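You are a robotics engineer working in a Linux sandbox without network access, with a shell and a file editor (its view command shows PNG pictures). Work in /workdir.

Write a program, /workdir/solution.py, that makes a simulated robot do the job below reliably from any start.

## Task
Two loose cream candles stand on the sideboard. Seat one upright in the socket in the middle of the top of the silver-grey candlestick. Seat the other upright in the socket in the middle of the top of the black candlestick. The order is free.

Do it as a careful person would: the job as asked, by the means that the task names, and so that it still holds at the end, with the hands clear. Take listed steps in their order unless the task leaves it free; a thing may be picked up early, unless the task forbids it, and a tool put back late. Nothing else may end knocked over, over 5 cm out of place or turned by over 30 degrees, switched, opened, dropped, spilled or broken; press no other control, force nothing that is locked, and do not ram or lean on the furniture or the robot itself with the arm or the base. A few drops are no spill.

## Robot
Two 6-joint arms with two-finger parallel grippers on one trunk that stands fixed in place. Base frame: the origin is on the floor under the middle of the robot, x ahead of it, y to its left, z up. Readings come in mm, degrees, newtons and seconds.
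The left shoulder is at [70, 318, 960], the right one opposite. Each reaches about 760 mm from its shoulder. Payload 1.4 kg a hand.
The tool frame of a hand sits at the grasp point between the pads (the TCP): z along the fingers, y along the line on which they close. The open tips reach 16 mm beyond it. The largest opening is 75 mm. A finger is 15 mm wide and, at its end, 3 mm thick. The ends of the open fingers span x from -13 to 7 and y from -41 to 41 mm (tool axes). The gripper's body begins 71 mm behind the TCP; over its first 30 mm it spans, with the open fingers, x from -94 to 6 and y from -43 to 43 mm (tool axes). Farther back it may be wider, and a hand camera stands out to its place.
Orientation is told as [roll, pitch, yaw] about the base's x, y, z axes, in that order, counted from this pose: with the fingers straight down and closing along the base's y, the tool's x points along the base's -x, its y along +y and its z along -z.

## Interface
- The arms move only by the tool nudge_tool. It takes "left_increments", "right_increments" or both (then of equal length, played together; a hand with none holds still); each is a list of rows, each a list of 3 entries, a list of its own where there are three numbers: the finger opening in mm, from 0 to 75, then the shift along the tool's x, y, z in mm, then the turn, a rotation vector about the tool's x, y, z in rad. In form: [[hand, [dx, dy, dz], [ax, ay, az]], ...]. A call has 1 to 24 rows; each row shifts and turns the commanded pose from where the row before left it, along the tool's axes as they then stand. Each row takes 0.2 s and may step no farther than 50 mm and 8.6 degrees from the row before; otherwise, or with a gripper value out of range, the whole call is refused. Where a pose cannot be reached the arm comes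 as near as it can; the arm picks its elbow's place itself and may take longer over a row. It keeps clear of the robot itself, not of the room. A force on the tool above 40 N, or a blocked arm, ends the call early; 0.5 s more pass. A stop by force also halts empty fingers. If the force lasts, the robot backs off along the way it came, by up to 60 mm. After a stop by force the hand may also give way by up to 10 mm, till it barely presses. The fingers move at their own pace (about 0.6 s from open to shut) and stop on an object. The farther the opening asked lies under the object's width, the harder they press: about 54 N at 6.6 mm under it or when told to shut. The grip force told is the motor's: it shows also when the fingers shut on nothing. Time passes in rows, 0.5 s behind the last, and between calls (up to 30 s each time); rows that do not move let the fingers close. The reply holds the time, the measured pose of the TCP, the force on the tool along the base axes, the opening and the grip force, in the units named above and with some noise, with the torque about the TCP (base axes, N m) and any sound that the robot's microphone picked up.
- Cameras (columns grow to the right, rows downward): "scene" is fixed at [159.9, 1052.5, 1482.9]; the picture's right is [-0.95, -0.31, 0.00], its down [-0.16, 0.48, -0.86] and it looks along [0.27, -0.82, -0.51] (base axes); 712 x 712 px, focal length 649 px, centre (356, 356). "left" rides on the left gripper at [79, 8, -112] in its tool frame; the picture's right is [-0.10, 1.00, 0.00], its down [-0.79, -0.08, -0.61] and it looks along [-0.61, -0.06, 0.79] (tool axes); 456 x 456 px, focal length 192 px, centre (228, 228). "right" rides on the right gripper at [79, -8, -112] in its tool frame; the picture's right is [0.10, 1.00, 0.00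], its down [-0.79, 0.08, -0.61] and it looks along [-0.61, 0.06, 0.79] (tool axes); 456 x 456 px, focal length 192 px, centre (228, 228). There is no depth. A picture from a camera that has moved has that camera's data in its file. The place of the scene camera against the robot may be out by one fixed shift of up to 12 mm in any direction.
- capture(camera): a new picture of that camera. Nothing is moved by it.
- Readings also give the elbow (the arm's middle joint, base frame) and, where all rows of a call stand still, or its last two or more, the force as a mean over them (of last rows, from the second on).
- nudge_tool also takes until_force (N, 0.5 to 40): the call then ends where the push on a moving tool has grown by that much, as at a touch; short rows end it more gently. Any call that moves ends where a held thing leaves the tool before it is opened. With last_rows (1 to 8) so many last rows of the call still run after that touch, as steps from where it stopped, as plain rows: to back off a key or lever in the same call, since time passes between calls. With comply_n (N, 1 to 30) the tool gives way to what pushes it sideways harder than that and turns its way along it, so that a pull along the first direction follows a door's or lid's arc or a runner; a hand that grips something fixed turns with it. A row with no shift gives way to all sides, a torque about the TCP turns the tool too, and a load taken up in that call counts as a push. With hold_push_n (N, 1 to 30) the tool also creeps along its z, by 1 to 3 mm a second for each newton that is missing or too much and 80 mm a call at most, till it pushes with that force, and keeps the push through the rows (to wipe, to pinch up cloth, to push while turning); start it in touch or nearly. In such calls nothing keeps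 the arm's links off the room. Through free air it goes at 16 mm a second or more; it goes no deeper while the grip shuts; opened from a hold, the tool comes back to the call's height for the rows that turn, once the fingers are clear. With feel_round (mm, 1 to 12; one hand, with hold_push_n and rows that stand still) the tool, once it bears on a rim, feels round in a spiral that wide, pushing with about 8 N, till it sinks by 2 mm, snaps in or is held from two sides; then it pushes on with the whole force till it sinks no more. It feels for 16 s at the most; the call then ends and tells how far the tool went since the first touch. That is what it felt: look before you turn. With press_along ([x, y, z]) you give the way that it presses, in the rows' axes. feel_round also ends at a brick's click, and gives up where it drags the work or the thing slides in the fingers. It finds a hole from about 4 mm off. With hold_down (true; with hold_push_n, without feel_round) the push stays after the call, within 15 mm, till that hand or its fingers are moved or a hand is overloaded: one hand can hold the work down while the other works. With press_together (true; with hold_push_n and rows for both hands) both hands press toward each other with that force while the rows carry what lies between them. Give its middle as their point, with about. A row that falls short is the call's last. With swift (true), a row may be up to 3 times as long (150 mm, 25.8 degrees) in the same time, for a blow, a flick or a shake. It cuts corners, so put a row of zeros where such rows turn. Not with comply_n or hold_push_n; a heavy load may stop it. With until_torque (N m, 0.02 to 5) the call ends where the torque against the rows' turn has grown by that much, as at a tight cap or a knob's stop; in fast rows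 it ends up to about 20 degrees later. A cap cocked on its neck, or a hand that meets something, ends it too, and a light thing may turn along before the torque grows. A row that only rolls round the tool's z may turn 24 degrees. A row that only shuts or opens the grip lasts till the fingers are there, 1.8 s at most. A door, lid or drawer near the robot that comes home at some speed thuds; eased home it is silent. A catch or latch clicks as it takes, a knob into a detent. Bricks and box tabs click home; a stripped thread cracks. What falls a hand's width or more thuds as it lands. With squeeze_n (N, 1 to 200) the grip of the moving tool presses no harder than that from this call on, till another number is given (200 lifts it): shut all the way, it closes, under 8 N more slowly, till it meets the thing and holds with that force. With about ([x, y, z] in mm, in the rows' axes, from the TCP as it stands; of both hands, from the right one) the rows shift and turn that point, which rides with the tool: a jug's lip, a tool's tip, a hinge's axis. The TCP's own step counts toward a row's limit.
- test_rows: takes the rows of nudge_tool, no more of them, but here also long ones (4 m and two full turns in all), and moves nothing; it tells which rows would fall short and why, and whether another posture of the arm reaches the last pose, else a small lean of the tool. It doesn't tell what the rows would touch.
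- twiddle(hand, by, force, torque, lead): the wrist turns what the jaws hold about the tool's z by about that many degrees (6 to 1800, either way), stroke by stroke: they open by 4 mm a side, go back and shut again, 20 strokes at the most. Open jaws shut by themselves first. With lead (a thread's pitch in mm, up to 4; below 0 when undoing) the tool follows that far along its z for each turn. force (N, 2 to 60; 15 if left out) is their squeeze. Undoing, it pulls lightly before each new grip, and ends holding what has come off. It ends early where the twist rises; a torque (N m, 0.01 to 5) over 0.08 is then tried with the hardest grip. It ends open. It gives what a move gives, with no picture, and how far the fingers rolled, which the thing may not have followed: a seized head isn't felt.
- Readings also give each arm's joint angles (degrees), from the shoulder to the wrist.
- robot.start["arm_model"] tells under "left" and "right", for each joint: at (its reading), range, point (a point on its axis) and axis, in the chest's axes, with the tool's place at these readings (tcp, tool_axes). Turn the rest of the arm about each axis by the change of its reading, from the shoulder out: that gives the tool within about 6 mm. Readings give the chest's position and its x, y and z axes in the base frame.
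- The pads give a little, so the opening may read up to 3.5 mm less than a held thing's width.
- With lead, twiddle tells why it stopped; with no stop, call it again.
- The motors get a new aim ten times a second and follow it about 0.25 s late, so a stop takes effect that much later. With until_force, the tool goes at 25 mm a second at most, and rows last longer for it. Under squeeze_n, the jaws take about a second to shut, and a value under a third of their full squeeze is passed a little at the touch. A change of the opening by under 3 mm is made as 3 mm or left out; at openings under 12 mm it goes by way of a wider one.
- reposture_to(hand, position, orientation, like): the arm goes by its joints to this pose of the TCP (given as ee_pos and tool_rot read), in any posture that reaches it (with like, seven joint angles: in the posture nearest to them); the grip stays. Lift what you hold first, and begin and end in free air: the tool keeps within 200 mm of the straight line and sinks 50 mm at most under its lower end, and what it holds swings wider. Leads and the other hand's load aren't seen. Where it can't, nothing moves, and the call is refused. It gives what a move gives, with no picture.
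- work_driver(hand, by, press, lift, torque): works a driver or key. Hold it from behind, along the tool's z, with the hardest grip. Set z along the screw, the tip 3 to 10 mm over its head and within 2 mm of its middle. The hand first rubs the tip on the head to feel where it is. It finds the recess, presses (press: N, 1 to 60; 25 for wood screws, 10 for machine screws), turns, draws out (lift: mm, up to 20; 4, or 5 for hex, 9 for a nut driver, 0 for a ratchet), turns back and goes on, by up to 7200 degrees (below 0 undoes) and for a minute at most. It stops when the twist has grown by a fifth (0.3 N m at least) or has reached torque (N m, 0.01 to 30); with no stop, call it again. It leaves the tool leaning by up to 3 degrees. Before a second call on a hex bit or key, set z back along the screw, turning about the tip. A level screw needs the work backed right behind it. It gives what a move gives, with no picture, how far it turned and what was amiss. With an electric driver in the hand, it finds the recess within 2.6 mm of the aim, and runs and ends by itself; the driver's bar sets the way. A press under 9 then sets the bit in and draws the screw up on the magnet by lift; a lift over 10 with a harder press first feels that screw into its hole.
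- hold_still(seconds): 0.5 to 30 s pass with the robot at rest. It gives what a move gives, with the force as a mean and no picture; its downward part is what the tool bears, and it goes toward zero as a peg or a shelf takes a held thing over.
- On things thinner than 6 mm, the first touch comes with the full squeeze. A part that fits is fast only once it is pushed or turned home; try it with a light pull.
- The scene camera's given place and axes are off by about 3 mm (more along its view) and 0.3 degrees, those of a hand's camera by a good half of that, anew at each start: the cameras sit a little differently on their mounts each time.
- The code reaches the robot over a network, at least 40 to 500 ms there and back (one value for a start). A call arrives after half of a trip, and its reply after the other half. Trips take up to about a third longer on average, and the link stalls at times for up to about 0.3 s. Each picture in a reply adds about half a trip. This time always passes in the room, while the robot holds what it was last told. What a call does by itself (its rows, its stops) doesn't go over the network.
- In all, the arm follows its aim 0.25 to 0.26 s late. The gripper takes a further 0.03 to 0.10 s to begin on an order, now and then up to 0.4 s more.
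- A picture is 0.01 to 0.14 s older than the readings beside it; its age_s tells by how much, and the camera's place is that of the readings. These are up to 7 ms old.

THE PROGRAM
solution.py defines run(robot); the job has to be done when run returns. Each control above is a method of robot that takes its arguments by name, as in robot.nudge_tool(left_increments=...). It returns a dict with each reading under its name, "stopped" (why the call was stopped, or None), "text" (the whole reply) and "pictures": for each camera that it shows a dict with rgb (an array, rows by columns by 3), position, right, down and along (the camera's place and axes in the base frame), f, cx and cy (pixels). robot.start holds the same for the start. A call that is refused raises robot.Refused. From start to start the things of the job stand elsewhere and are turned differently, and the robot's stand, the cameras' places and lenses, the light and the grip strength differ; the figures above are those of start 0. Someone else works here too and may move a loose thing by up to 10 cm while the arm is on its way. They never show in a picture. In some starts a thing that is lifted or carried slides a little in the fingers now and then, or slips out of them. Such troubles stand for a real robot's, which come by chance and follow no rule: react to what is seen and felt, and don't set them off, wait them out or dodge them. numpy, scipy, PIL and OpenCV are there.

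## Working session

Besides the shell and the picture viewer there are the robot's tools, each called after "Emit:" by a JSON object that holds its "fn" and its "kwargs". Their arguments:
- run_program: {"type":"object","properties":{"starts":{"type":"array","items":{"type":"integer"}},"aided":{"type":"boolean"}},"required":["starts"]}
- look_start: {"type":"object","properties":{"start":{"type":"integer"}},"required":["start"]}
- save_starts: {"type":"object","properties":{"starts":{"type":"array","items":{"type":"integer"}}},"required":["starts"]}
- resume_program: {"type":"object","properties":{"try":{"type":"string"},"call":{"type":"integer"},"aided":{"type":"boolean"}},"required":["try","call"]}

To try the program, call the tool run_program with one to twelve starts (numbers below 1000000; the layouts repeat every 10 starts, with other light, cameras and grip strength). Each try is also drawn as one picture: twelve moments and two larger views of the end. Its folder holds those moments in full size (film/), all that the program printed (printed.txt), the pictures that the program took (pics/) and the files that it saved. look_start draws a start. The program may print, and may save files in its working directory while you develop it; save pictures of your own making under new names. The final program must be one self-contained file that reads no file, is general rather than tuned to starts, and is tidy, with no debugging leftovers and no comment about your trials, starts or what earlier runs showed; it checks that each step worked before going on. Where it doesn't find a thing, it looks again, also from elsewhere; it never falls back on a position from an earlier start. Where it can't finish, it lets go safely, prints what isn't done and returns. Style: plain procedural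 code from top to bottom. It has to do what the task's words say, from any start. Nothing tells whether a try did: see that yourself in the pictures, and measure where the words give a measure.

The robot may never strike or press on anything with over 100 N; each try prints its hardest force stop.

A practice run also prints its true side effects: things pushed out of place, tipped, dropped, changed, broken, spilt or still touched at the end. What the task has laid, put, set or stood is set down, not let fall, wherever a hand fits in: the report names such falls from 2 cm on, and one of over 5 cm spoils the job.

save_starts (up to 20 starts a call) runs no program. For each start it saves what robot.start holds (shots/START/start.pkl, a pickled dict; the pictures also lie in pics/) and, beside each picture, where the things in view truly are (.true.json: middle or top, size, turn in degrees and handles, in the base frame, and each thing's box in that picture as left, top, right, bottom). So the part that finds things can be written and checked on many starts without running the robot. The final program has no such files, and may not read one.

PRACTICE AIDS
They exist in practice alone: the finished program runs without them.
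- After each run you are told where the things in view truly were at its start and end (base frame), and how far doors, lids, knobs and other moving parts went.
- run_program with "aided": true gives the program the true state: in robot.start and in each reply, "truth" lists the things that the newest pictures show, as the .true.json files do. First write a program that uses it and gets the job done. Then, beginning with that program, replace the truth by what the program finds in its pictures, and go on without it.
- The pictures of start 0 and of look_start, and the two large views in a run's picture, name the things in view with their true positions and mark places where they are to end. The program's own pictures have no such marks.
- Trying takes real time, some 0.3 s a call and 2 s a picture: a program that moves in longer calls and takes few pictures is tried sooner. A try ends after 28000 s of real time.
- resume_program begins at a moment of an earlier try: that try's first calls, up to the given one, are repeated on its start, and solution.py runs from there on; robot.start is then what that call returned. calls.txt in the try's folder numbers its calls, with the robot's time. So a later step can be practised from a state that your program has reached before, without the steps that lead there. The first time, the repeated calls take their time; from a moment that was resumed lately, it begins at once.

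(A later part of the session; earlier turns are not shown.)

View /tmp/m0.png

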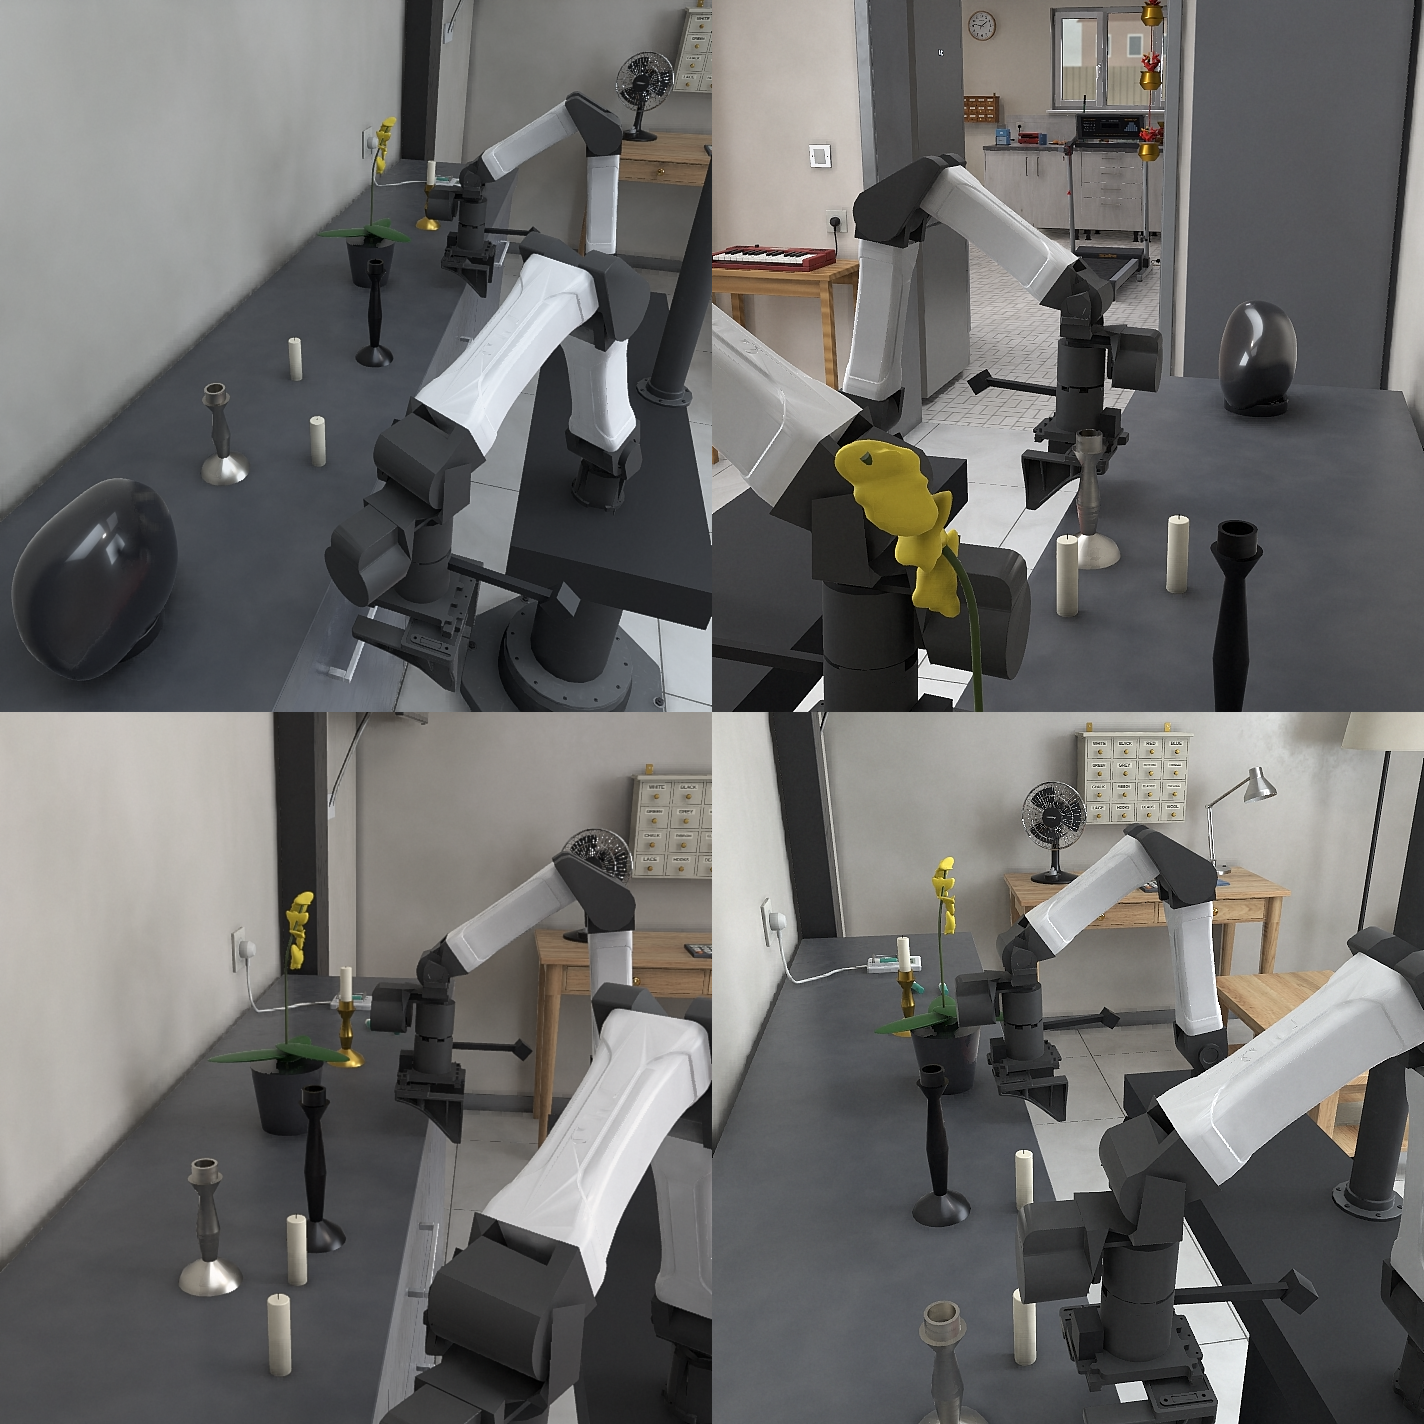

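View /tmp/m4.png

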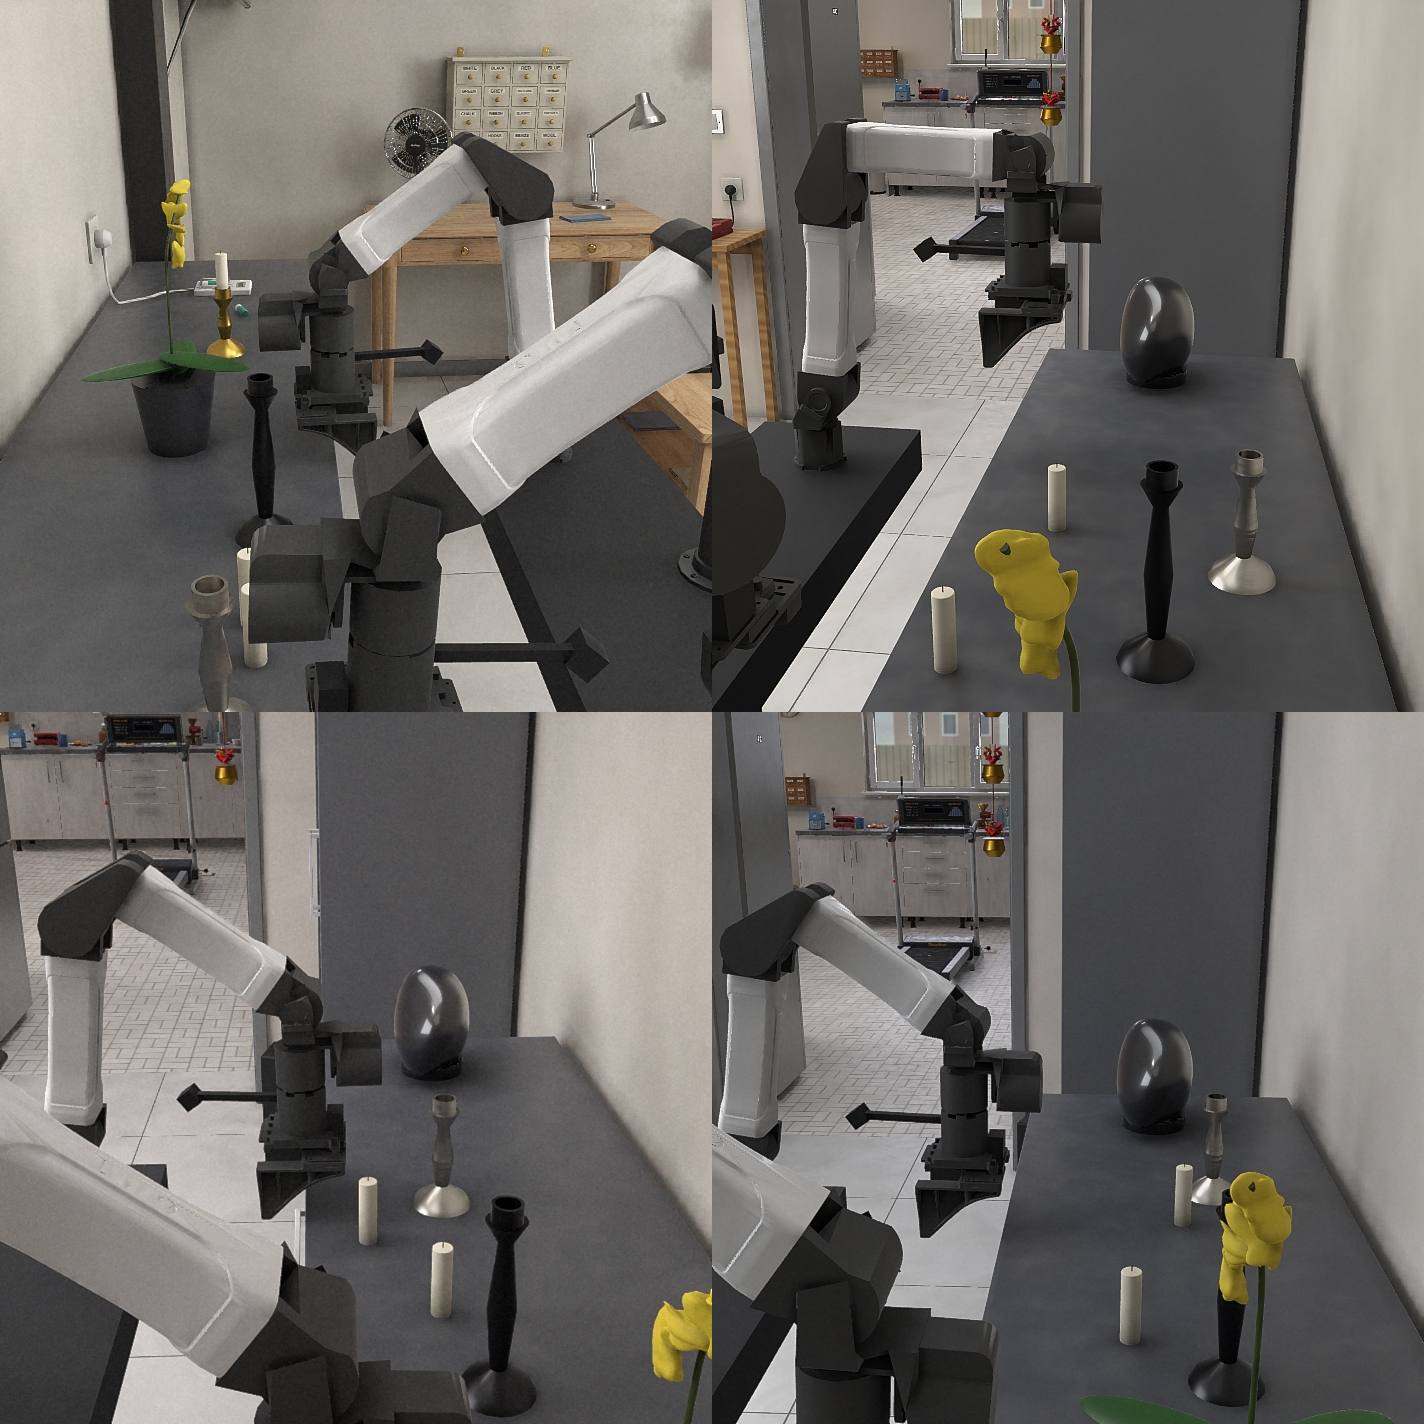

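View /tmp/m12.png

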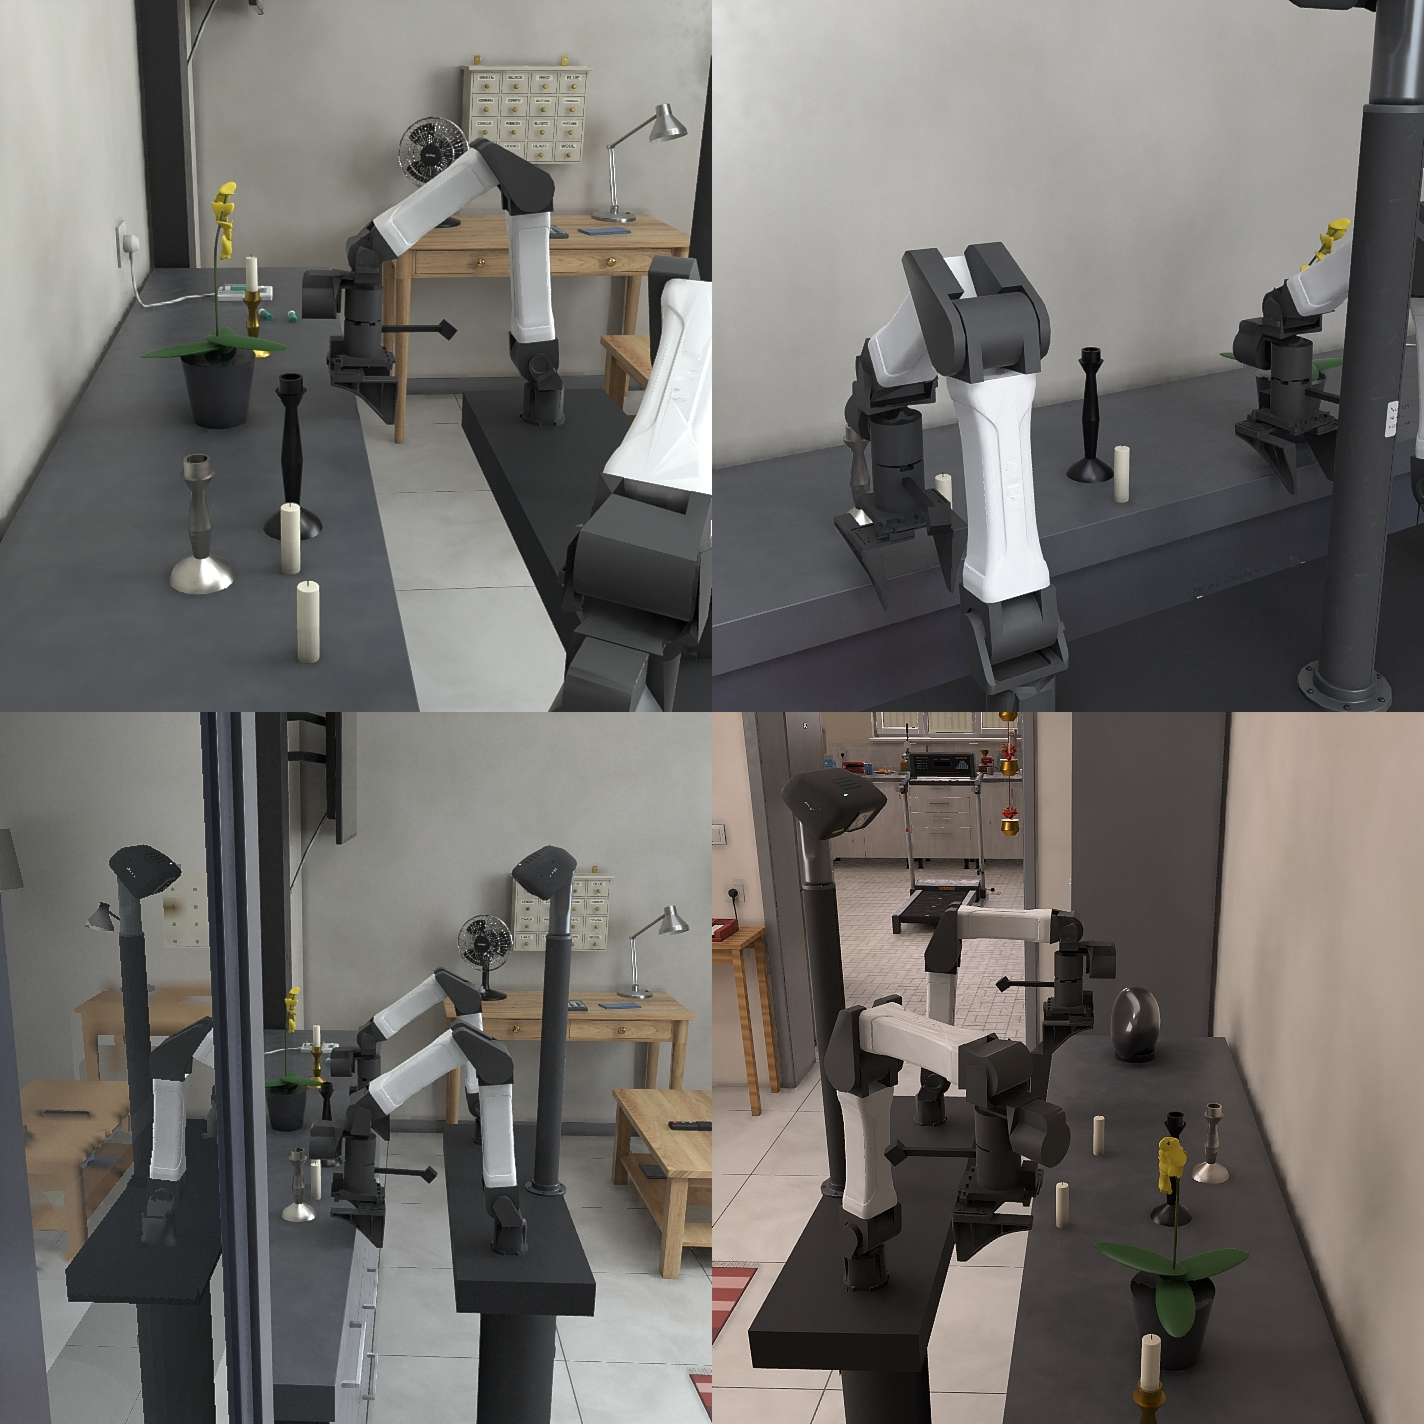

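```bash
mkdir -p /workdir/dev; cd /workdir; cat > dev/base.py <<'EOF'
import numpy as np, pickle, time
from scipy.spatial.transform import Rotation as Rot
R0=np.diag([-1.,1.,-1.])
def rot_of(rpy): return Rot.from_euler('xyz',rpy,degrees=True).as_matrix()@R0
def hand_rot(theta,yaw): return rot_of([0,-theta,yaw])
def pose_of(r,h): return np.array(r[h+'_ee_pos'],float),rot_of(r[h+'_tool_rot'])
def rows_to(p0,Ra,p1,Rb,grip,step=30,turn=6,n=None):
    rv=Rot.from_matrix(Ra.T@Rb).as_rotvec()
    if n is None: n=int(max(1,np.ceil(np.linalg.norm(p1-p0)/step),np.ceil(np.degrees(np.linalg.norm(rv))/turn)))
    rows=[];R=Ra
    for i in range(n):
        rows.append([float(grip),(R.T@(p1-p0)/n).tolist(),(rv/n).tolist()])
        R=R@Rot.from_rotvec(rv/n).as_matrix()
    return rows
LOG=[]
def log(tag,r):
    LOG.append((tag,r)); return r
def dump():
    pickle.dump(LOG,open('log.pkl','wb'))
EOF
cat > dev/e1.py <<'EOF'
def run(robot):
    r=log('start',robot.start)
    cmd={h:pose_of(r,h) for h in('left','right')}
    def go(h,p,R,g=75,**k):
        p=np.array(p,float)
        rows=rows_to(*cmd[h],p,R,g,**k)
        while rows:
            r=robot.nudge_tool(**{h+'_increments':rows[:24]}); rows=rows[24:]
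        cmd[h]=(p,R)
        pm,Rm=pose_of(r,h)
        print(h,'t',r['clock'],'err',np.round(pm-p,1),np.round(np.degrees(Rot.from_matrix(Rm@R.T).as_rotvec()),1),r['stopped'],r[h+'_joint angles'],r[h+'_contact_force'],list(r.get('pictures',{}) or {}))
        return log('go',r)
    for h,s in(('left',1),('right',-1)):
        p=cmd[h][0].copy(); p[2]=1030; p[0]=min(p[0],280)
        r=go(h,p,cmd[h][1])
        if h=='left': print(r['text'])
        go(h,[320,s*280,1150],hand_rot(45,-s*10))
    for h,s in(('left',1),('right',-1)):
        for p,th,yw in(([320,s*280,1150],45,-s*10),([320,s*200,1180],40,-s*25),([300,s*130,1150],45,-s*35),([330,s*200,1120],60,-s*20),([330,s*200,1120],60,-s*45),([330,s*200,1120],60,s*5),([320,s*280,1150],45,-s*10)):
            go(h,p,hand_rot(th,yw))
            r=log('cap '+h,robot.capture(camera=h))
            r=log('cap scene',robot.capture(camera='scene'))
    print(r['text'],r.keys())
    dump()
EOF
cat dev/base.py dev/e1.py > solution.py
```

```text
(no output)
```

Emit:
{"fn": "run_program", "kwargs": {"starts": [6], "aided": true}}

```text
start 6: the program ran to its end; ended at 34 s after 46 calls; force stops 0; side effects: none; picture: runs/002_start6/film.png
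truly, at the start (base frame, mm): candle middle [420.0, 189.0, 917.0], turned 64.0 degrees; candlestick middle [512.0, 270.0, 948.0], turned -47.0 degrees; candle middle [484.0, 52.0, 917.0], turned 137.0 degrees; candlestick middle [519.0, -62.0, 973.0], turned 138.0 degrees; potted orchid middle [561.0, -363.0, 1053.0], turned -90.0 degrees; sideboard top drawer middle [513.0, -250.0, 651.0], slid to 0.0 (shut 0.0, open 300.0)
truly, at the end (base frame, mm): candle middle [420.0, 189.0, 917.0], turned 64.0 degrees; candlestick middle [512.0, 270.0, 948.0], turned -47.0 degrees; candle middle [484.0, 52.0, 917.0], turned 137.0 degrees; candlestick middle [519.0, -62.0, 973.0], turned 138.0 degrees; potted orchid middle [561.0, -363.0, 1053.0], turned -90.0 degrees
truly, parts that move: sideboard top drawer slides from 0 (shut) to 300 (open) mm: 0 at the start, 0 to 0 on the way, 0 at the end
.6, 884.6]
right_tool_rot: [0.3, -0.4, 0.1]
right_contact_force: [0.1, -0.4, -0.4]
right_moment: [-0.01, -0.03, -0.02]
right_width: 74.9
right_grasp_force: 0.1
right_joint angles: [-0.3, 7.9, 0.0, 118.3, 53.4, 89.7, -0.4]
right_elbow: [116.1, -300.0, 1222.0]
left joints allow a turn about the tool's z of: [100.0, -100.0]
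chest position: [0.1, 0.1, 960.0]
chest axes: [[1.0, 0.0, 0.0], [0.0, 1.0, 0.0], [0.0, 0.0, 1.0]]
left t 3.9 err [-0.3 -1.2  0.1] [-0.1  0.5  0.2] None [2.1, -22.2, 0.0, 89.9, 68.0, 84.6, -5.4] [2.2, 1.6, 4.0] []
right t 5.5 err [ 0.2  0.4 -4.8] [-0.   0.8 -0. ] None [-0.2, -0.7, 0.0, 95.0, 86.0, 89.7, -0.3] [-3.0, 0.4, -4.5] []
right t 7.7 err [-0.3 -0.8 -0.3] [-0.   0.5 -0.6] None [1.7, -22.3, 0.0, 90.1, 67.9, 84.6, -5.5] [-0.1, -0.9, 0.6] []
left t 8.6 err [-0.3 -1.2  0. ] [-0.1  0.5  0.2] None [2.1, -22.2, 0.0, 89.9, 68.0, 84.5, -5.4] [0.5, 0.6, 1.7] []
left t 10.2 err [ 1.   1.9 -0.5] [-0.3 -0.3  0.1] None [18.9, -10.5, 0.0, 71.5, 78.8, 85.9, -4.6] [-2.2, 2.3, -6.5] []
left t 11.8 err [ 0.8 -0.3  0.3] [-0.2  0.5 -0.2] None [35.0, -16.1, 0.0, 86.5, 64.9, 89.6, 0.1] [4.0, -0.2, 5.9] []
left t 13.6 err [-0.4  0.8  2.1] [0.1 0.3 0.1] None [20.5, -34.1, 0.0, 113.9, 40.6, 90.4, 0.2] [1.2, -2.4, 5.0] []
left t 15.7 err [ 0.4  1.1 -2.5] [0.1 0.  0.6] None [4.3, -29.3, 0.0, 111.2, 45.3, 56.1, -23.0] [-1.4, -1.8, -3.0] []
left t 18.5 err [-0.1  0.3 -1.3] [ 0.1 -0.1 -0.2] None [36.6, -29.1, 0.0, 111.0, 45.5, 125.0, 23.6] [-0.5, 2.7, -3.0] []
left t 20.3 err [-0.7 -0.7 -1.8] [-0.  -0.2  0.4] None [2.0, -23.2, 0.0, 91.6, 66.7, 84.6, -5.4] [-1.0, -1.6, -2.8] []
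right t 21.6 err [-0.3 -0.8 -0.4] [-0.1  0.4 -0.5] None [1.7, -22.3, 0.0, 90.2, 67.8, 84.6, -5.6] [1.4, -0.7, 1.1] []
right t 23.2 err [ 0.  -0.4 -1.4] [ 0.1 -0.5 -0.1] None [19.6, -10.8, 0.0, 71.9, 78.6, 86.7, -4.1] [-2.6, -3.0, -6.4] []
right t 24.8 err [ 0.7 -0.9 -0.1] [-0.4  0.3 -0. ] None [35.2, -16.2, 0.0, 86.6, 65.1, 90.3, 0.1] [3.2, 0.3, 5.0] []
right t 26.6 err [-0.2  0.   0.1] [-0.3  0.3  0.1] None [20.7, -34.1, 0.0, 114.2, 40.4, 90.6, 0.1] [1.4, 1.8, 4.2] []
right t 28.6 err [-0.5  0.3 -1.4] [-0.   0.2 -0.1] None [4.4, -29.1, 0.0, 110.9, 45.7, 55.8, -23.1] [-1.8, 2.4, -3.4] []
right t 31.5 err [-0.8 -0.6 -1.4] [-0.3 -0.2  0.4] None [36.7, -29.2, 0.0, 111.1, 45.6, 125.2, 23.5] [-0.3, -3.3, -2.9] []
right t 33.3 err [ 0.7  0.2 -0.9] [-0.1 -0.2  0.1] None [1.8, -22.8, 0.0, 91.0, 66.9, 84.3, -5.9] [-0.9, 2.3, -4.8] []
taken dict_keys(['stopped', 'text', 'taken', 'truth', 'pictures'])
```

```bash
cd /workdir; ls runs/002_start6 runs/002_start6/pics | head -70; head -c 1500 runs/002_start6/printed.txt; head -20 runs/002_start6/calls.txt
```

```text
runs/002_start6:
calls.txt
film
film.png
log.pkl
pics
printed.txt
solution.py

runs/002_start6/pics:
000_left.json
000_left.png
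000_right.json
000_right.png
000_scene.json
000_scene.png
007_left.json
007_left.png
008_scene.json
008_scene.png
010_left.json
010_left.png
011_scene.json
011_scene.png
013_left.json
013_left.png
014_scene.json
014_scene.png
016_left.json
016_left.png
017_scene.json
017_scene.png
019_left.json
019_left.png
020_scene.json
020_scene.png
022_left.json
022_left.png
023_scene.json
023_scene.png
025_left.json
025_left.png
026_scene.json
026_scene.png
028_right.json
028_right.png
029_scene.json
029_scene.png
031_right.json
031_right.png
032_scene.json
032_scene.png
034_right.json
034_right.png
035_scene.json
035_scene.png
037_right.json
037_right.png
038_scene.json
038_scene.png
040_right.json
040_right.png
041_scene.json
041_scene.png
043_right.json
043_right.png
044_scene.json
044_scene.png
046_right.json
046_right.png
left t 1.6 err [-0.9 -0.7 -3.7] [-0.1  0.8 -0.1] None [0.5, -0.6, 0.0, 94.8, 86.5, 89.5, -0.2] [-1.7, 0.1, -3.3] []
clock: 1.6
left_ee_pos: [279.1, 296.9, 1026.3]
left_tool_rot: [-0.5, 0.6, -0.7]
left_contact_force: [-1.7, 0.1, -3.3]
left_moment: [-0.02, -0.06, -0.01]
left_width: 74.9
left_grasp_force: 0.0
left_joint angles: [0.5, -0.6, 0.0, 94.8, 86.5, 89.5, -0.2]
left_elbow: [76.9, 299.9, 1223.8]
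right_ee_pos: [306.7, -300.6, 884.6]
right_tool_rot: [0.3, -0.4, 0.1]
right_contact_force: [0.1, -0.4, -0.4]
right_moment: [-0.01, -0.03, -0.02]
right_width: 74.9
right_grasp_force: 0.1
right_joint angles: [-0.3, 7.9, 0.0, 118.3, 53.4, 89.7, -0.4]
right_elbow: [116.1, -300.0, 1222.0]
left joints allow a turn about the tool's z of: [100.0, -100.0]
chest position: [0.1, 0.1, 960.0]
chest axes: [[1.0, 0.0, 0.0], [0.0, 1.0, 0.0], [0.0, 0.0, 1.0]]
left t 3.9 err [-0.3 -1.2  0.1] [-0.1  0.5  0.2] None [2.1, -22.2, 0.0, 89.9, 68.0, 84.6, -5.4] [2.2, 1.6, 4.0] []
right t 5.5 err [ 0.2  0.4 -4.8] [-0.   0.8 -0. ] None [-0.2, -0.7, 0.0, 95.0, 86.0, 89.7, -0.3] [-3.0, 0.4, -4.5] []
right t 7.7 err [-0.3 -0.8 -0.3] [-0.   0.5 -0.6] None [1.7, -22.3, 0.0, 90.1, 67.9, 84.6, -5.5] [-0.1, -0.9, 0.6] []
left t 8.6 err [-0.3 -1.2  0. ] [-0.1  0.5  0.2] None [2.1, -22.2, 0.0, 89.9, 68.0, 84.5, -5.4] [0.5, 0.6, 1.7] []
left t 10.2 err [ 1.   1.9 -0.5] [-0.3 -0.3  0.1] None [18.9, -10.5, 0.0, 71.5, 78.8, 85.9, -4.6] [-2.2, 2.3, -6.5] []
left t 11.8 err [ 0.8 -0.3  0.3] [-0.2  0.5 -0.2] None [35.0, -16.1 1.6 s nudge_tool
2 3.9 s nudge_tool
3 5.5 s nudge_tool
4 7.7 s nudge_tool
5 8.6 s nudge_tool
6 8.7 s capture
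7 8.9 s capture
8 10.2 s nudge_tool
9 10.3 s capture
10 10.5 s capture
11 11.8 s nudge_tool
12 11.9 s capture
13 12.1 s capture
14 13.6 s nudge_tool
15 13.8 s capture
16 13.9 s capture
17 15.7 s nudge_tool
18 15.8 s capture
19 16.0 s capture
20 18.5 s nudge_tool
```

```bash
cd /workdir; python3 -c "
import pickle,numpy as np
from PIL import Image
L=pickle.load(open('runs/002_start6/log.pkl','rb'))
ims=[r['pictures'][t[4:]]['rgb'] for t,r in L if t in('cap left','cap right')]
im=Image.new('RGB',(456*3,456*2))
for k,i in enumerate([0,1,3,7,8,10]): im.paste(Image.fromarray(ims[i][::-1,::-1]),((k%3)*456,(k//3)*456))
im.save('/tmp/a.png')
print([r for t,r in L if t=='cap left'][0]['truth'])
print([r for t,r in L if t=='go'][0].keys())
"
```

```text
[{'name': 'candle', 'centre': [420.0, 189.0, 917.0], 'size': [20.0, 20.0, 75.0], 'yaw': 64.0, 'tilt': 0, 'foot_top_z': [880.0, 955.0]}, {'name': 'candlestick', 'centre': [512.0, 270.0, 948.0], 'size': [70.0, 70.0, 136.0], 'yaw': -47.0, 'tilt': 0, 'foot_top_z': [880.0, 1016.0]}, {'name': 'candle', 'centre': [484.0, 52.0, 917.0], 'size': [20.0, 20.0, 75.0], 'yaw': 137.0, 'tilt': 0, 'foot_top_z': [880.0, 955.0]}, {'name': 'candlestick', 'centre': [519.0, -62.0, 973.0], 'size': [70.0, 70.0, 186.0], 'yaw': 138.0, 'tilt': 0, 'foot_top_z': [880.0, 1066.0]}, {'name': 'potted orchid', 'centre': [561.0, -363.0, 1053.0], 'size': [188.0, 211.0, 346.0], 'yaw': -90.0, 'tilt': 0, 'foot_top_z': [880.0, 1226.0]}]
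dict_keys(['stopped', 'text', 'clock', 'left_ee_pos', 'left_tool_rot', 'left_contact_force', 'left_moment', 'left_width', 'left_grasp_force', 'left_joint angles', 'left_elbow', 'right_ee_pos', 'right_tool_rot', 'right_contact_force', 'right_moment', 'right_width', 'right_grasp_force', 'right_joint angles', 'right_elbow', "left joints allow a turn about the tool's z of", 'chest position', 'chest axes', 'truth', 'pictures'])
```

View /tmp/a.png

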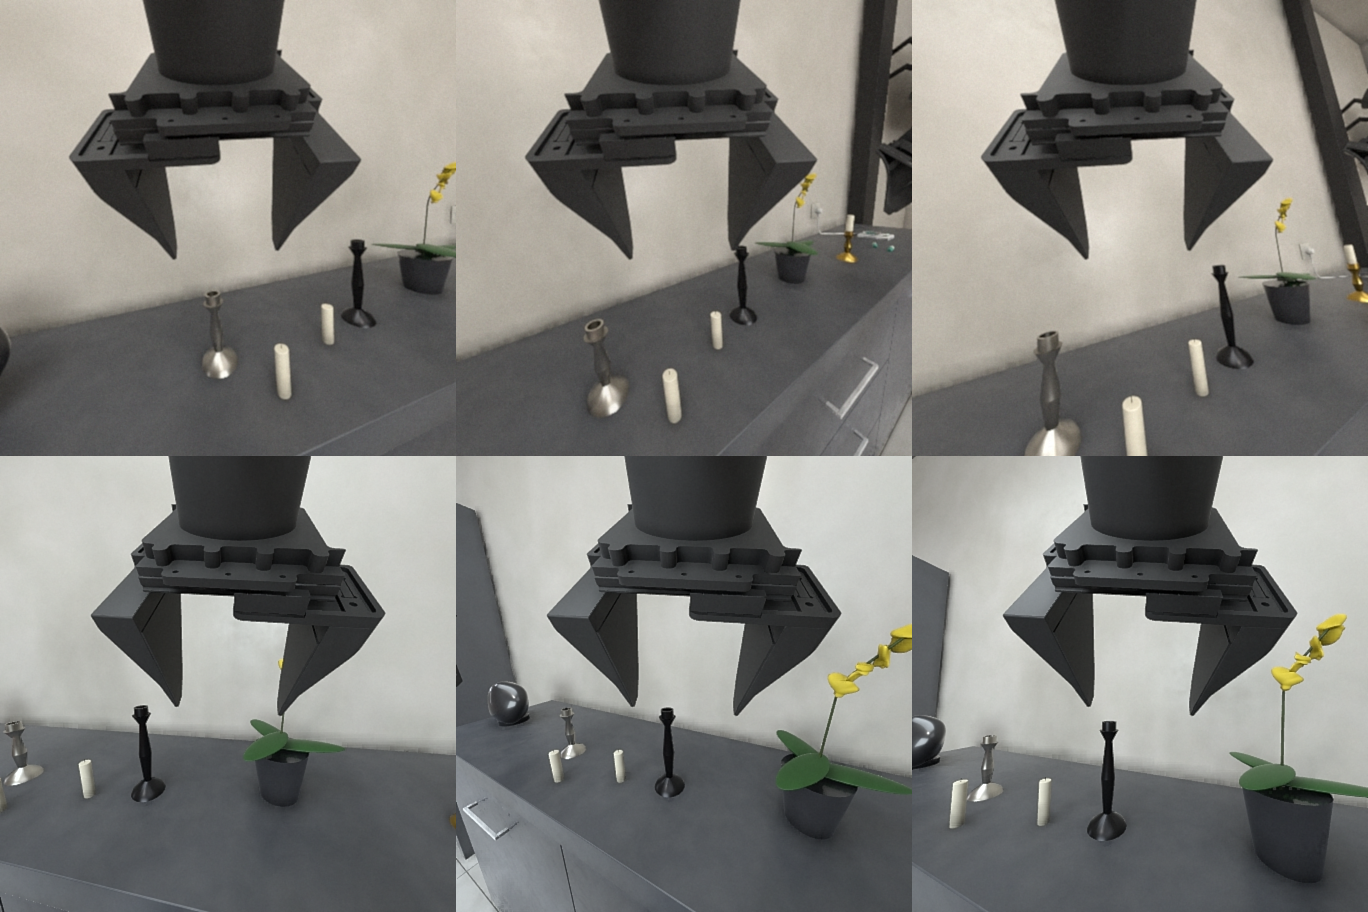

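```bash
cd /workdir; python3 -c "
import json
from PIL import Image
im=Image.new('RGB',(1500,1000))
x=0
for s,i,sc in((5,1,6),(5,3,4),(10,1,5)):
    t=json.load(open(f'shots/{s}/pics/000_scene.true.json'))['things'][i]['box']
    c=Image.open(f'shots/{s}/pics/000_scene.png').crop((t[0]-6,t[1]-6,t[2]+6,t[3]+6)).point(lambda v:int(255*(v/255)**0.6))
    c=c.resize((c.width*sc,c.height*sc),Image.BICUBIC); im.paste(c,(x,0)); x+=c.width+10
im.save('/tmp/a.png')
"
```

```text
(no output)
```

View /tmp/a.png

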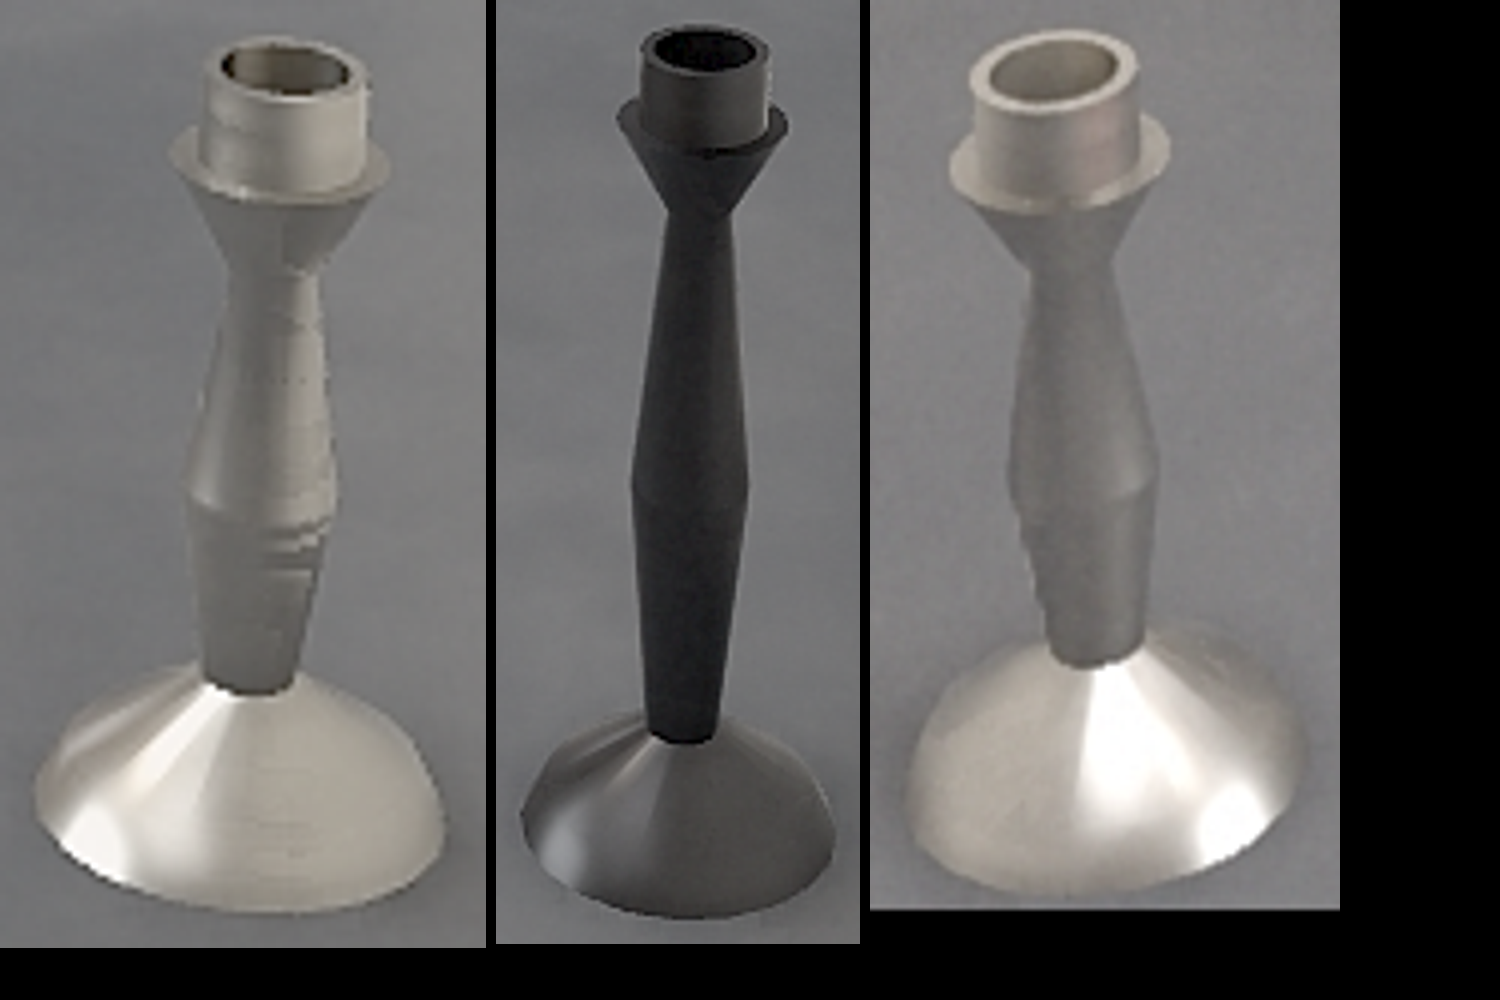

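```bash
cd /workdir; cat > dev/vis.py <<'EOF'
import numpy as np, cv2
from scipy.spatial.transform import Rotation as Rot
from scipy.ndimage import map_coordinates, gaussian_filter
from scipy.optimize import least_squares
UP=np.array([0,0,1.])
def stick(H,a=(35,0,24,12,8,20,12,0.5,7,36,17,16,13,10.5)):
    return np.array([(a[0],a[1]),(a[2],a[3]),(a[4],a[5]),(a[6],(H-16)*a[7]),(a[8],H-a[9]),(a[10],H-a[11]),(a[12],H-a[11]+.01),(a[12],H),(a[13],H+.001)],float)
CANDLE=np.array([(10,0),(10,75.)])
def cam_of(p):
    R=np.array([p['right'],p['down'],p['along']],float).T
    U,_,V=np.linalg.svd(R)
    return dict(p=np.array(p['position'],float),R=U@V,f=p['f'],c=np.array([p['cx'],p['cy']])-0.5)
def project(cam,P):
    Q=(P-cam['p'])@cam['R']
    return cam['f']*Q[...,:2]/np.maximum(Q[...,2:],1)+cam['c']
def frame(foot,axis,eye):
    e=eye-foot; h=e@axis; u=e-h*axis; d=np.linalg.norm(u); u=u/d
    return np.array([u,np.cross(axis,u),axis]).T,d,h
def outline(prof,d,h,step=2.0,rings=None):
    """points in object frame (x to the eye); returns seg index i, fraction t, azimuth, kind"""
    out=[]
    lim=[]
    for i in range(len(prof)-1):
        (r0,h0),(r1,h1)=prof[i],prof[i+1]
        if h1-h0<0.1: lim.append(np.pi if h>h0 else 0); continue
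        s=(r1-r0)/(h1-h0); c=(r0+s*(h-h0))/d
        a=np.arccos(np.clip(c,-1,1)); lim.append(a)
        if abs(c)<1:
            n=max(2,int(np.hypot(r1-r0,h1-h0)/step))
            for t in (np.arange(n)+.5)/n:
                out+= [(i,t,a,0),(i,t,-a,0)]
    lim=[np.pi if h<prof[0,1] else 0]+lim+[np.pi if h>prof[-1,1] else 0]
    for i in (rings if rings is not None else range(len(prof))):
        n=int(2*np.pi*prof[i,0]/step)
        for a in (np.arange(n)+.5)/n*2*np.pi-np.pi:
            f=int(abs(a)<lim[i])+int(abs(a)<lim[i+1])
            if f: out.append((min(i,len(prof)-2),float(i==len(prof)-1),a,f))
    o=np.array(out)
    P,T=points(prof,o)
    ray=np.array([d,0,h])-P; ray/=np.linalg.norm(ray,axis=1)[:,None]
    S=P[:,None]+ray[:,None]*np.arange(1.5,70,1.5)[None,:,None]
    hid=(np.hypot(S[...,0],S[...,1])<np.interp(S[...,2],prof[:,1],prof[:,0],left=-1,right=-1)-.3).any(1)
    return o[~hid]
def points(prof,o):
    i=o[:,0].astype(int); t=o[:,1:2]; a=o[:,2]
    rh=prof[i]*(1-t)+prof[i+1]*t; dd=prof[i+1]-prof[i]
    P=np.c_[rh[:,0]*np.cos(a),rh[:,0]*np.sin(a),rh[:,1]]
    T=np.where(o[:,3:4]==0,np.c_[dd[:,0]*np.cos(a),dd[:,0]*np.sin(a),dd[:,1]],np.c_[-np.sin(a),np.cos(a),0*a])
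    return P,T/np.linalg.norm(T,axis=1)[:,None]
def img_outline(cam,prof,foot,axis=UP,step=2.0,rings=None,o=None):
    F,d,h=frame(foot,axis,cam['p'])
    if o is None: o=outline(prof,d,h,step,rings)
    P,T=points(prof,o)
    q=project(cam,foot+P@F.T); t=project(cam,foot+(P+.1*T)@F.T)-q
    n=np.c_[t[:,1],-t[:,0]]; n/=np.linalg.norm(n,axis=1)[:,None]+1e-12
    return o,q,n
def gray(rgb): return rgb.astype(np.float32)@np.array([.3,.45,.25],np.float32)
def edges(g,q,n,w):
    s=np.arange(-w-1,w+1.01,.25)
    X=q[:,None]+n[:,None]*s[None,:,None]
    v=map_coordinates(g,[X[...,1],X[...,0]],order=3,mode='nearest',prefilter=False)
    D=np.abs(v[:,4:]-v[:,:-4]); s=s[2:-2]
    k=np.clip(np.argmax(D*np.exp(-.5*(s/w/1.2)**2),1),1,len(s)-2); i=np.arange(len(q))
    a,b,c=D[i,k-1],D[i,k],D[i,k+1]
    off=s[k]+.25*np.clip(.5*(a-c)/np.minimum(a-2*b+c,-1e-6),-3,3)
    ok=(np.abs(off)<w)&(q>2).all(1)&(q<g.shape[0]-3).all(1)
    return off,b*ok
def draw(rgb,qs,box=None,sc=4,flip=False,gamma=.7):
    if box is None:
        a=np.vstack(qs); box=np.r_[a.min(0)-8,a.max(0)+8]
    x0,y0,x1,y1=np.clip(np.array(box).astype(int),0,rgb.shape[0])
    im=(255*(rgb[y0:y1,x0:x1]/255.)**gamma).astype(np.uint8)
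    im=cv2.resize(im,None,fx=sc,fy=sc,interpolation=cv2.INTER_CUBIC)
    for k,q in enumerate(qs):
        for u,v in q: cv2.circle(im,(int((u-x0+.5)*sc*16-8),int((v-y0+.5)*sc*16-8)),12,[(255,0,0),(0,255,0),(0,128,255),(255,255,0)][k%4],-1,cv2.LINE_AA,4)
    return im[::-1,::-1] if flip else im
def sheet(ims,name='/tmp/a.png',W=1500):
    from PIL import Image
    x=y=hh=0; pos=[]
    for i in ims:
        if x+i.shape[1]>W and x: x=0;y+=hh+4;hh=0
        pos.append((x,y)); x+=i.shape[1]+4; hh=max(hh,i.shape[0])
    S=Image.new('RGB',(min(W,max(p[0]+i.shape[1] for p,i in zip(pos,ims))),y+hh))
    for p,i in zip(pos,ims): S.paste(Image.fromarray(np.ascontiguousarray(i)),p)
    S.save(name)
EOF
cat > dev/prof.py <<'EOF'
import sys; sys.path.insert(0,'dev')
from vis import *
import pickle,json
V=[]
for s,i in((5,3),(2,3),(10,3),(3,3),(9,3),(6,3),(8,3),(11,3),(12,3),(5,1),(10,1),(2,1),(6,1),(12,1),(16,1),(0,1)):
    p=pickle.load(open(f'shots/{s}/start.pkl','rb'))['pictures']['scene']
    t=json.load(open(f'shots/{s}/pics/000_scene.true.json'))['things'][i]
    cam=cam_of(p); H=t['size'][2]; foot=np.r_[t['centre'][:2],880.]
    o,q,n=img_outline(cam,stick(H),foot)
    b=np.array(t['box']); d=(b[:2]+b[2:])/2-.5-(q.min(0)+q.max(0))/2
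    print(s,H,d.round(1))
    V.append([p['rgb'],gaussian_filter(gray(p['rgb']),.4),cam,H,foot,np.r_[d,0,0]])
a=np.array((35,0,24,12,8,20,12,0.5,7,36,17,16,13,10.5)); 
def mod(v,x,a,o=None):
    o,q,n=img_outline(v[2],stick(v[3],a),v[4],step=1.,rings=[0,5,7,8],o=o)
    c=project(v[2],v[4]); return o,c+(q-c)@np.array([[1+x[2],x[3]],[-x[3],1+x[2]]])+x[:2],n
for w in(4,3,2,1.5,1.5,1.2):
    M=[]
    for v in V:
        o,q,n=mod(v,v[5],a); off,st=edges(v[1],q,n,w); M.append((o,q+n*off[:,None],n,np.minimum(st/8,1)))
    def res(z):
        aa=z[:14].copy(); aa[1]=0
        return np.concatenate([((mod(v,z[14+4*k:18+4*k],aa,m[0])[1]-m[1])*m[2]).sum(1)*m[3] for k,(v,m) in enumerate(zip(V,M))])
    z=least_squares(res,np.r_[a,np.concatenate([v[5] for v in V])],loss='cauchy',f_scale=.4,max_nfev=8).x
    a=z[:14]; a[1]=0
    for k,v in enumerate(V): v[5]=z[14+4*k:18+4*k]
    print(a.round(2))
print(np.array([v[5] for v in V]).round(3))
sheet([draw(v[0],[mod(v,v[5],a)[1][::2]],sc=4) for v in (V[0],V[1],V[9],V[10])])
EOF
time python3 dev/prof.py
```

```text
5 186.0 [-7.7  3.2]
2 186.0 [5.1 1.6]
10 186.0 [5.2 1.5]
3 186.0 [-2.1  2. ]
9 186.0 [2.  4.3]
6 186.0 [-1.9  1.1]
8 186.0 [7.2 0.1]
11 186.0 [ 1.3 10.2]
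12 186.0 [-2.3 -0.5]
5 136.0 [-5.6  3.1]
10 136.0 [3.8 4.1]
2 136.0 [5.3 1.8]
6 136.0 [-3.1 -0. ]
12 136.0 [-2.7 -1.7]
16 136.0 [ 1.5 -3.6]
0 136.0 [ 2.9 -0. ]
[34.84  0.   24.06 12.06  7.55 20.04 12.36  0.5   6.53 36.04 17.54 16.16
 12.67 10.38]
[34.51  0.   24.66 12.57  6.86 20.14 12.6   0.5   6.25 36.44 17.84 16.12
 12.44 10.4 ]
[34.46  0.   24.73 12.65  7.06 20.14 12.57  0.5   6.26 36.51 17.81 16.11
 12.03 10.4 ]
[34.48  0.   24.83 12.75  7.05 20.16 12.56  0.5   6.25 36.55 17.8  16.13
 11.51 10.39]
[34.48  0.   24.83 12.75  7.05 20.16 12.56  0.5   6.25 36.55 17.8  16.13
 11.51 10.39]
[34.48  0.   24.83 12.75  7.05 20.16 12.56  0.5   6.25 36.55 17.8  16.13
 11.51 10.39]
[[-7.4770e+00  3.3950e+00  1.0000e-03  1.0000e-03]
 [ 5.4630e+00  1.9510e+00  3.0000e-03 -1.0000e-03]
 [ 4.9530e+00  2.2940e+00  8.0000e-03  4.0000e-03]
 [-2.1130e+00  2.5070e+00  1.0000e-03  6.0000e-03]
 [ 5.5820e+00  4.4680e+00 -2.0000e-03  7.0000e-03]
 [-2.0900e+00  1.7760e+00  2.0000e-03 -5.6000e-02]
 [ 7.4160e+00 -3.6600e-01 -0.0000e+00  4.0000e-03]
 [ 1.0290e+00  1.0704e+01  2.0000e-03  1.0000e-03]
 [-1.8060e+00 -6.7800e-01 -6.0000e-03  7.0000e-03]
 [-5.8870e+00  3.5000e+00 -1.0000e-03  1.0000e-03]
 [ 4.1730e+00  4.8420e+00  1.1000e-02  2.0000e-03]
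 [ 5.8250e+00  2.5360e+00  3.0000e-03 -3.0000e-03]
 [-3.3470e+00  1.9500e-01  4.0000e-03 -2.0000e-03]
 [-2.3600e+00 -1.7990e+00 -8.0000e-03  4.0000e-03]
 [ 3.0400e-01 -4.5860e+00 -1.9000e-02 -1.6000e-02]
 [ 3.7640e+00 -1.6600e-01  0.0000e+00 -5.0000e-03]]
real	0m7.393s
user	0m9.723s
sys	0m0.262s
```

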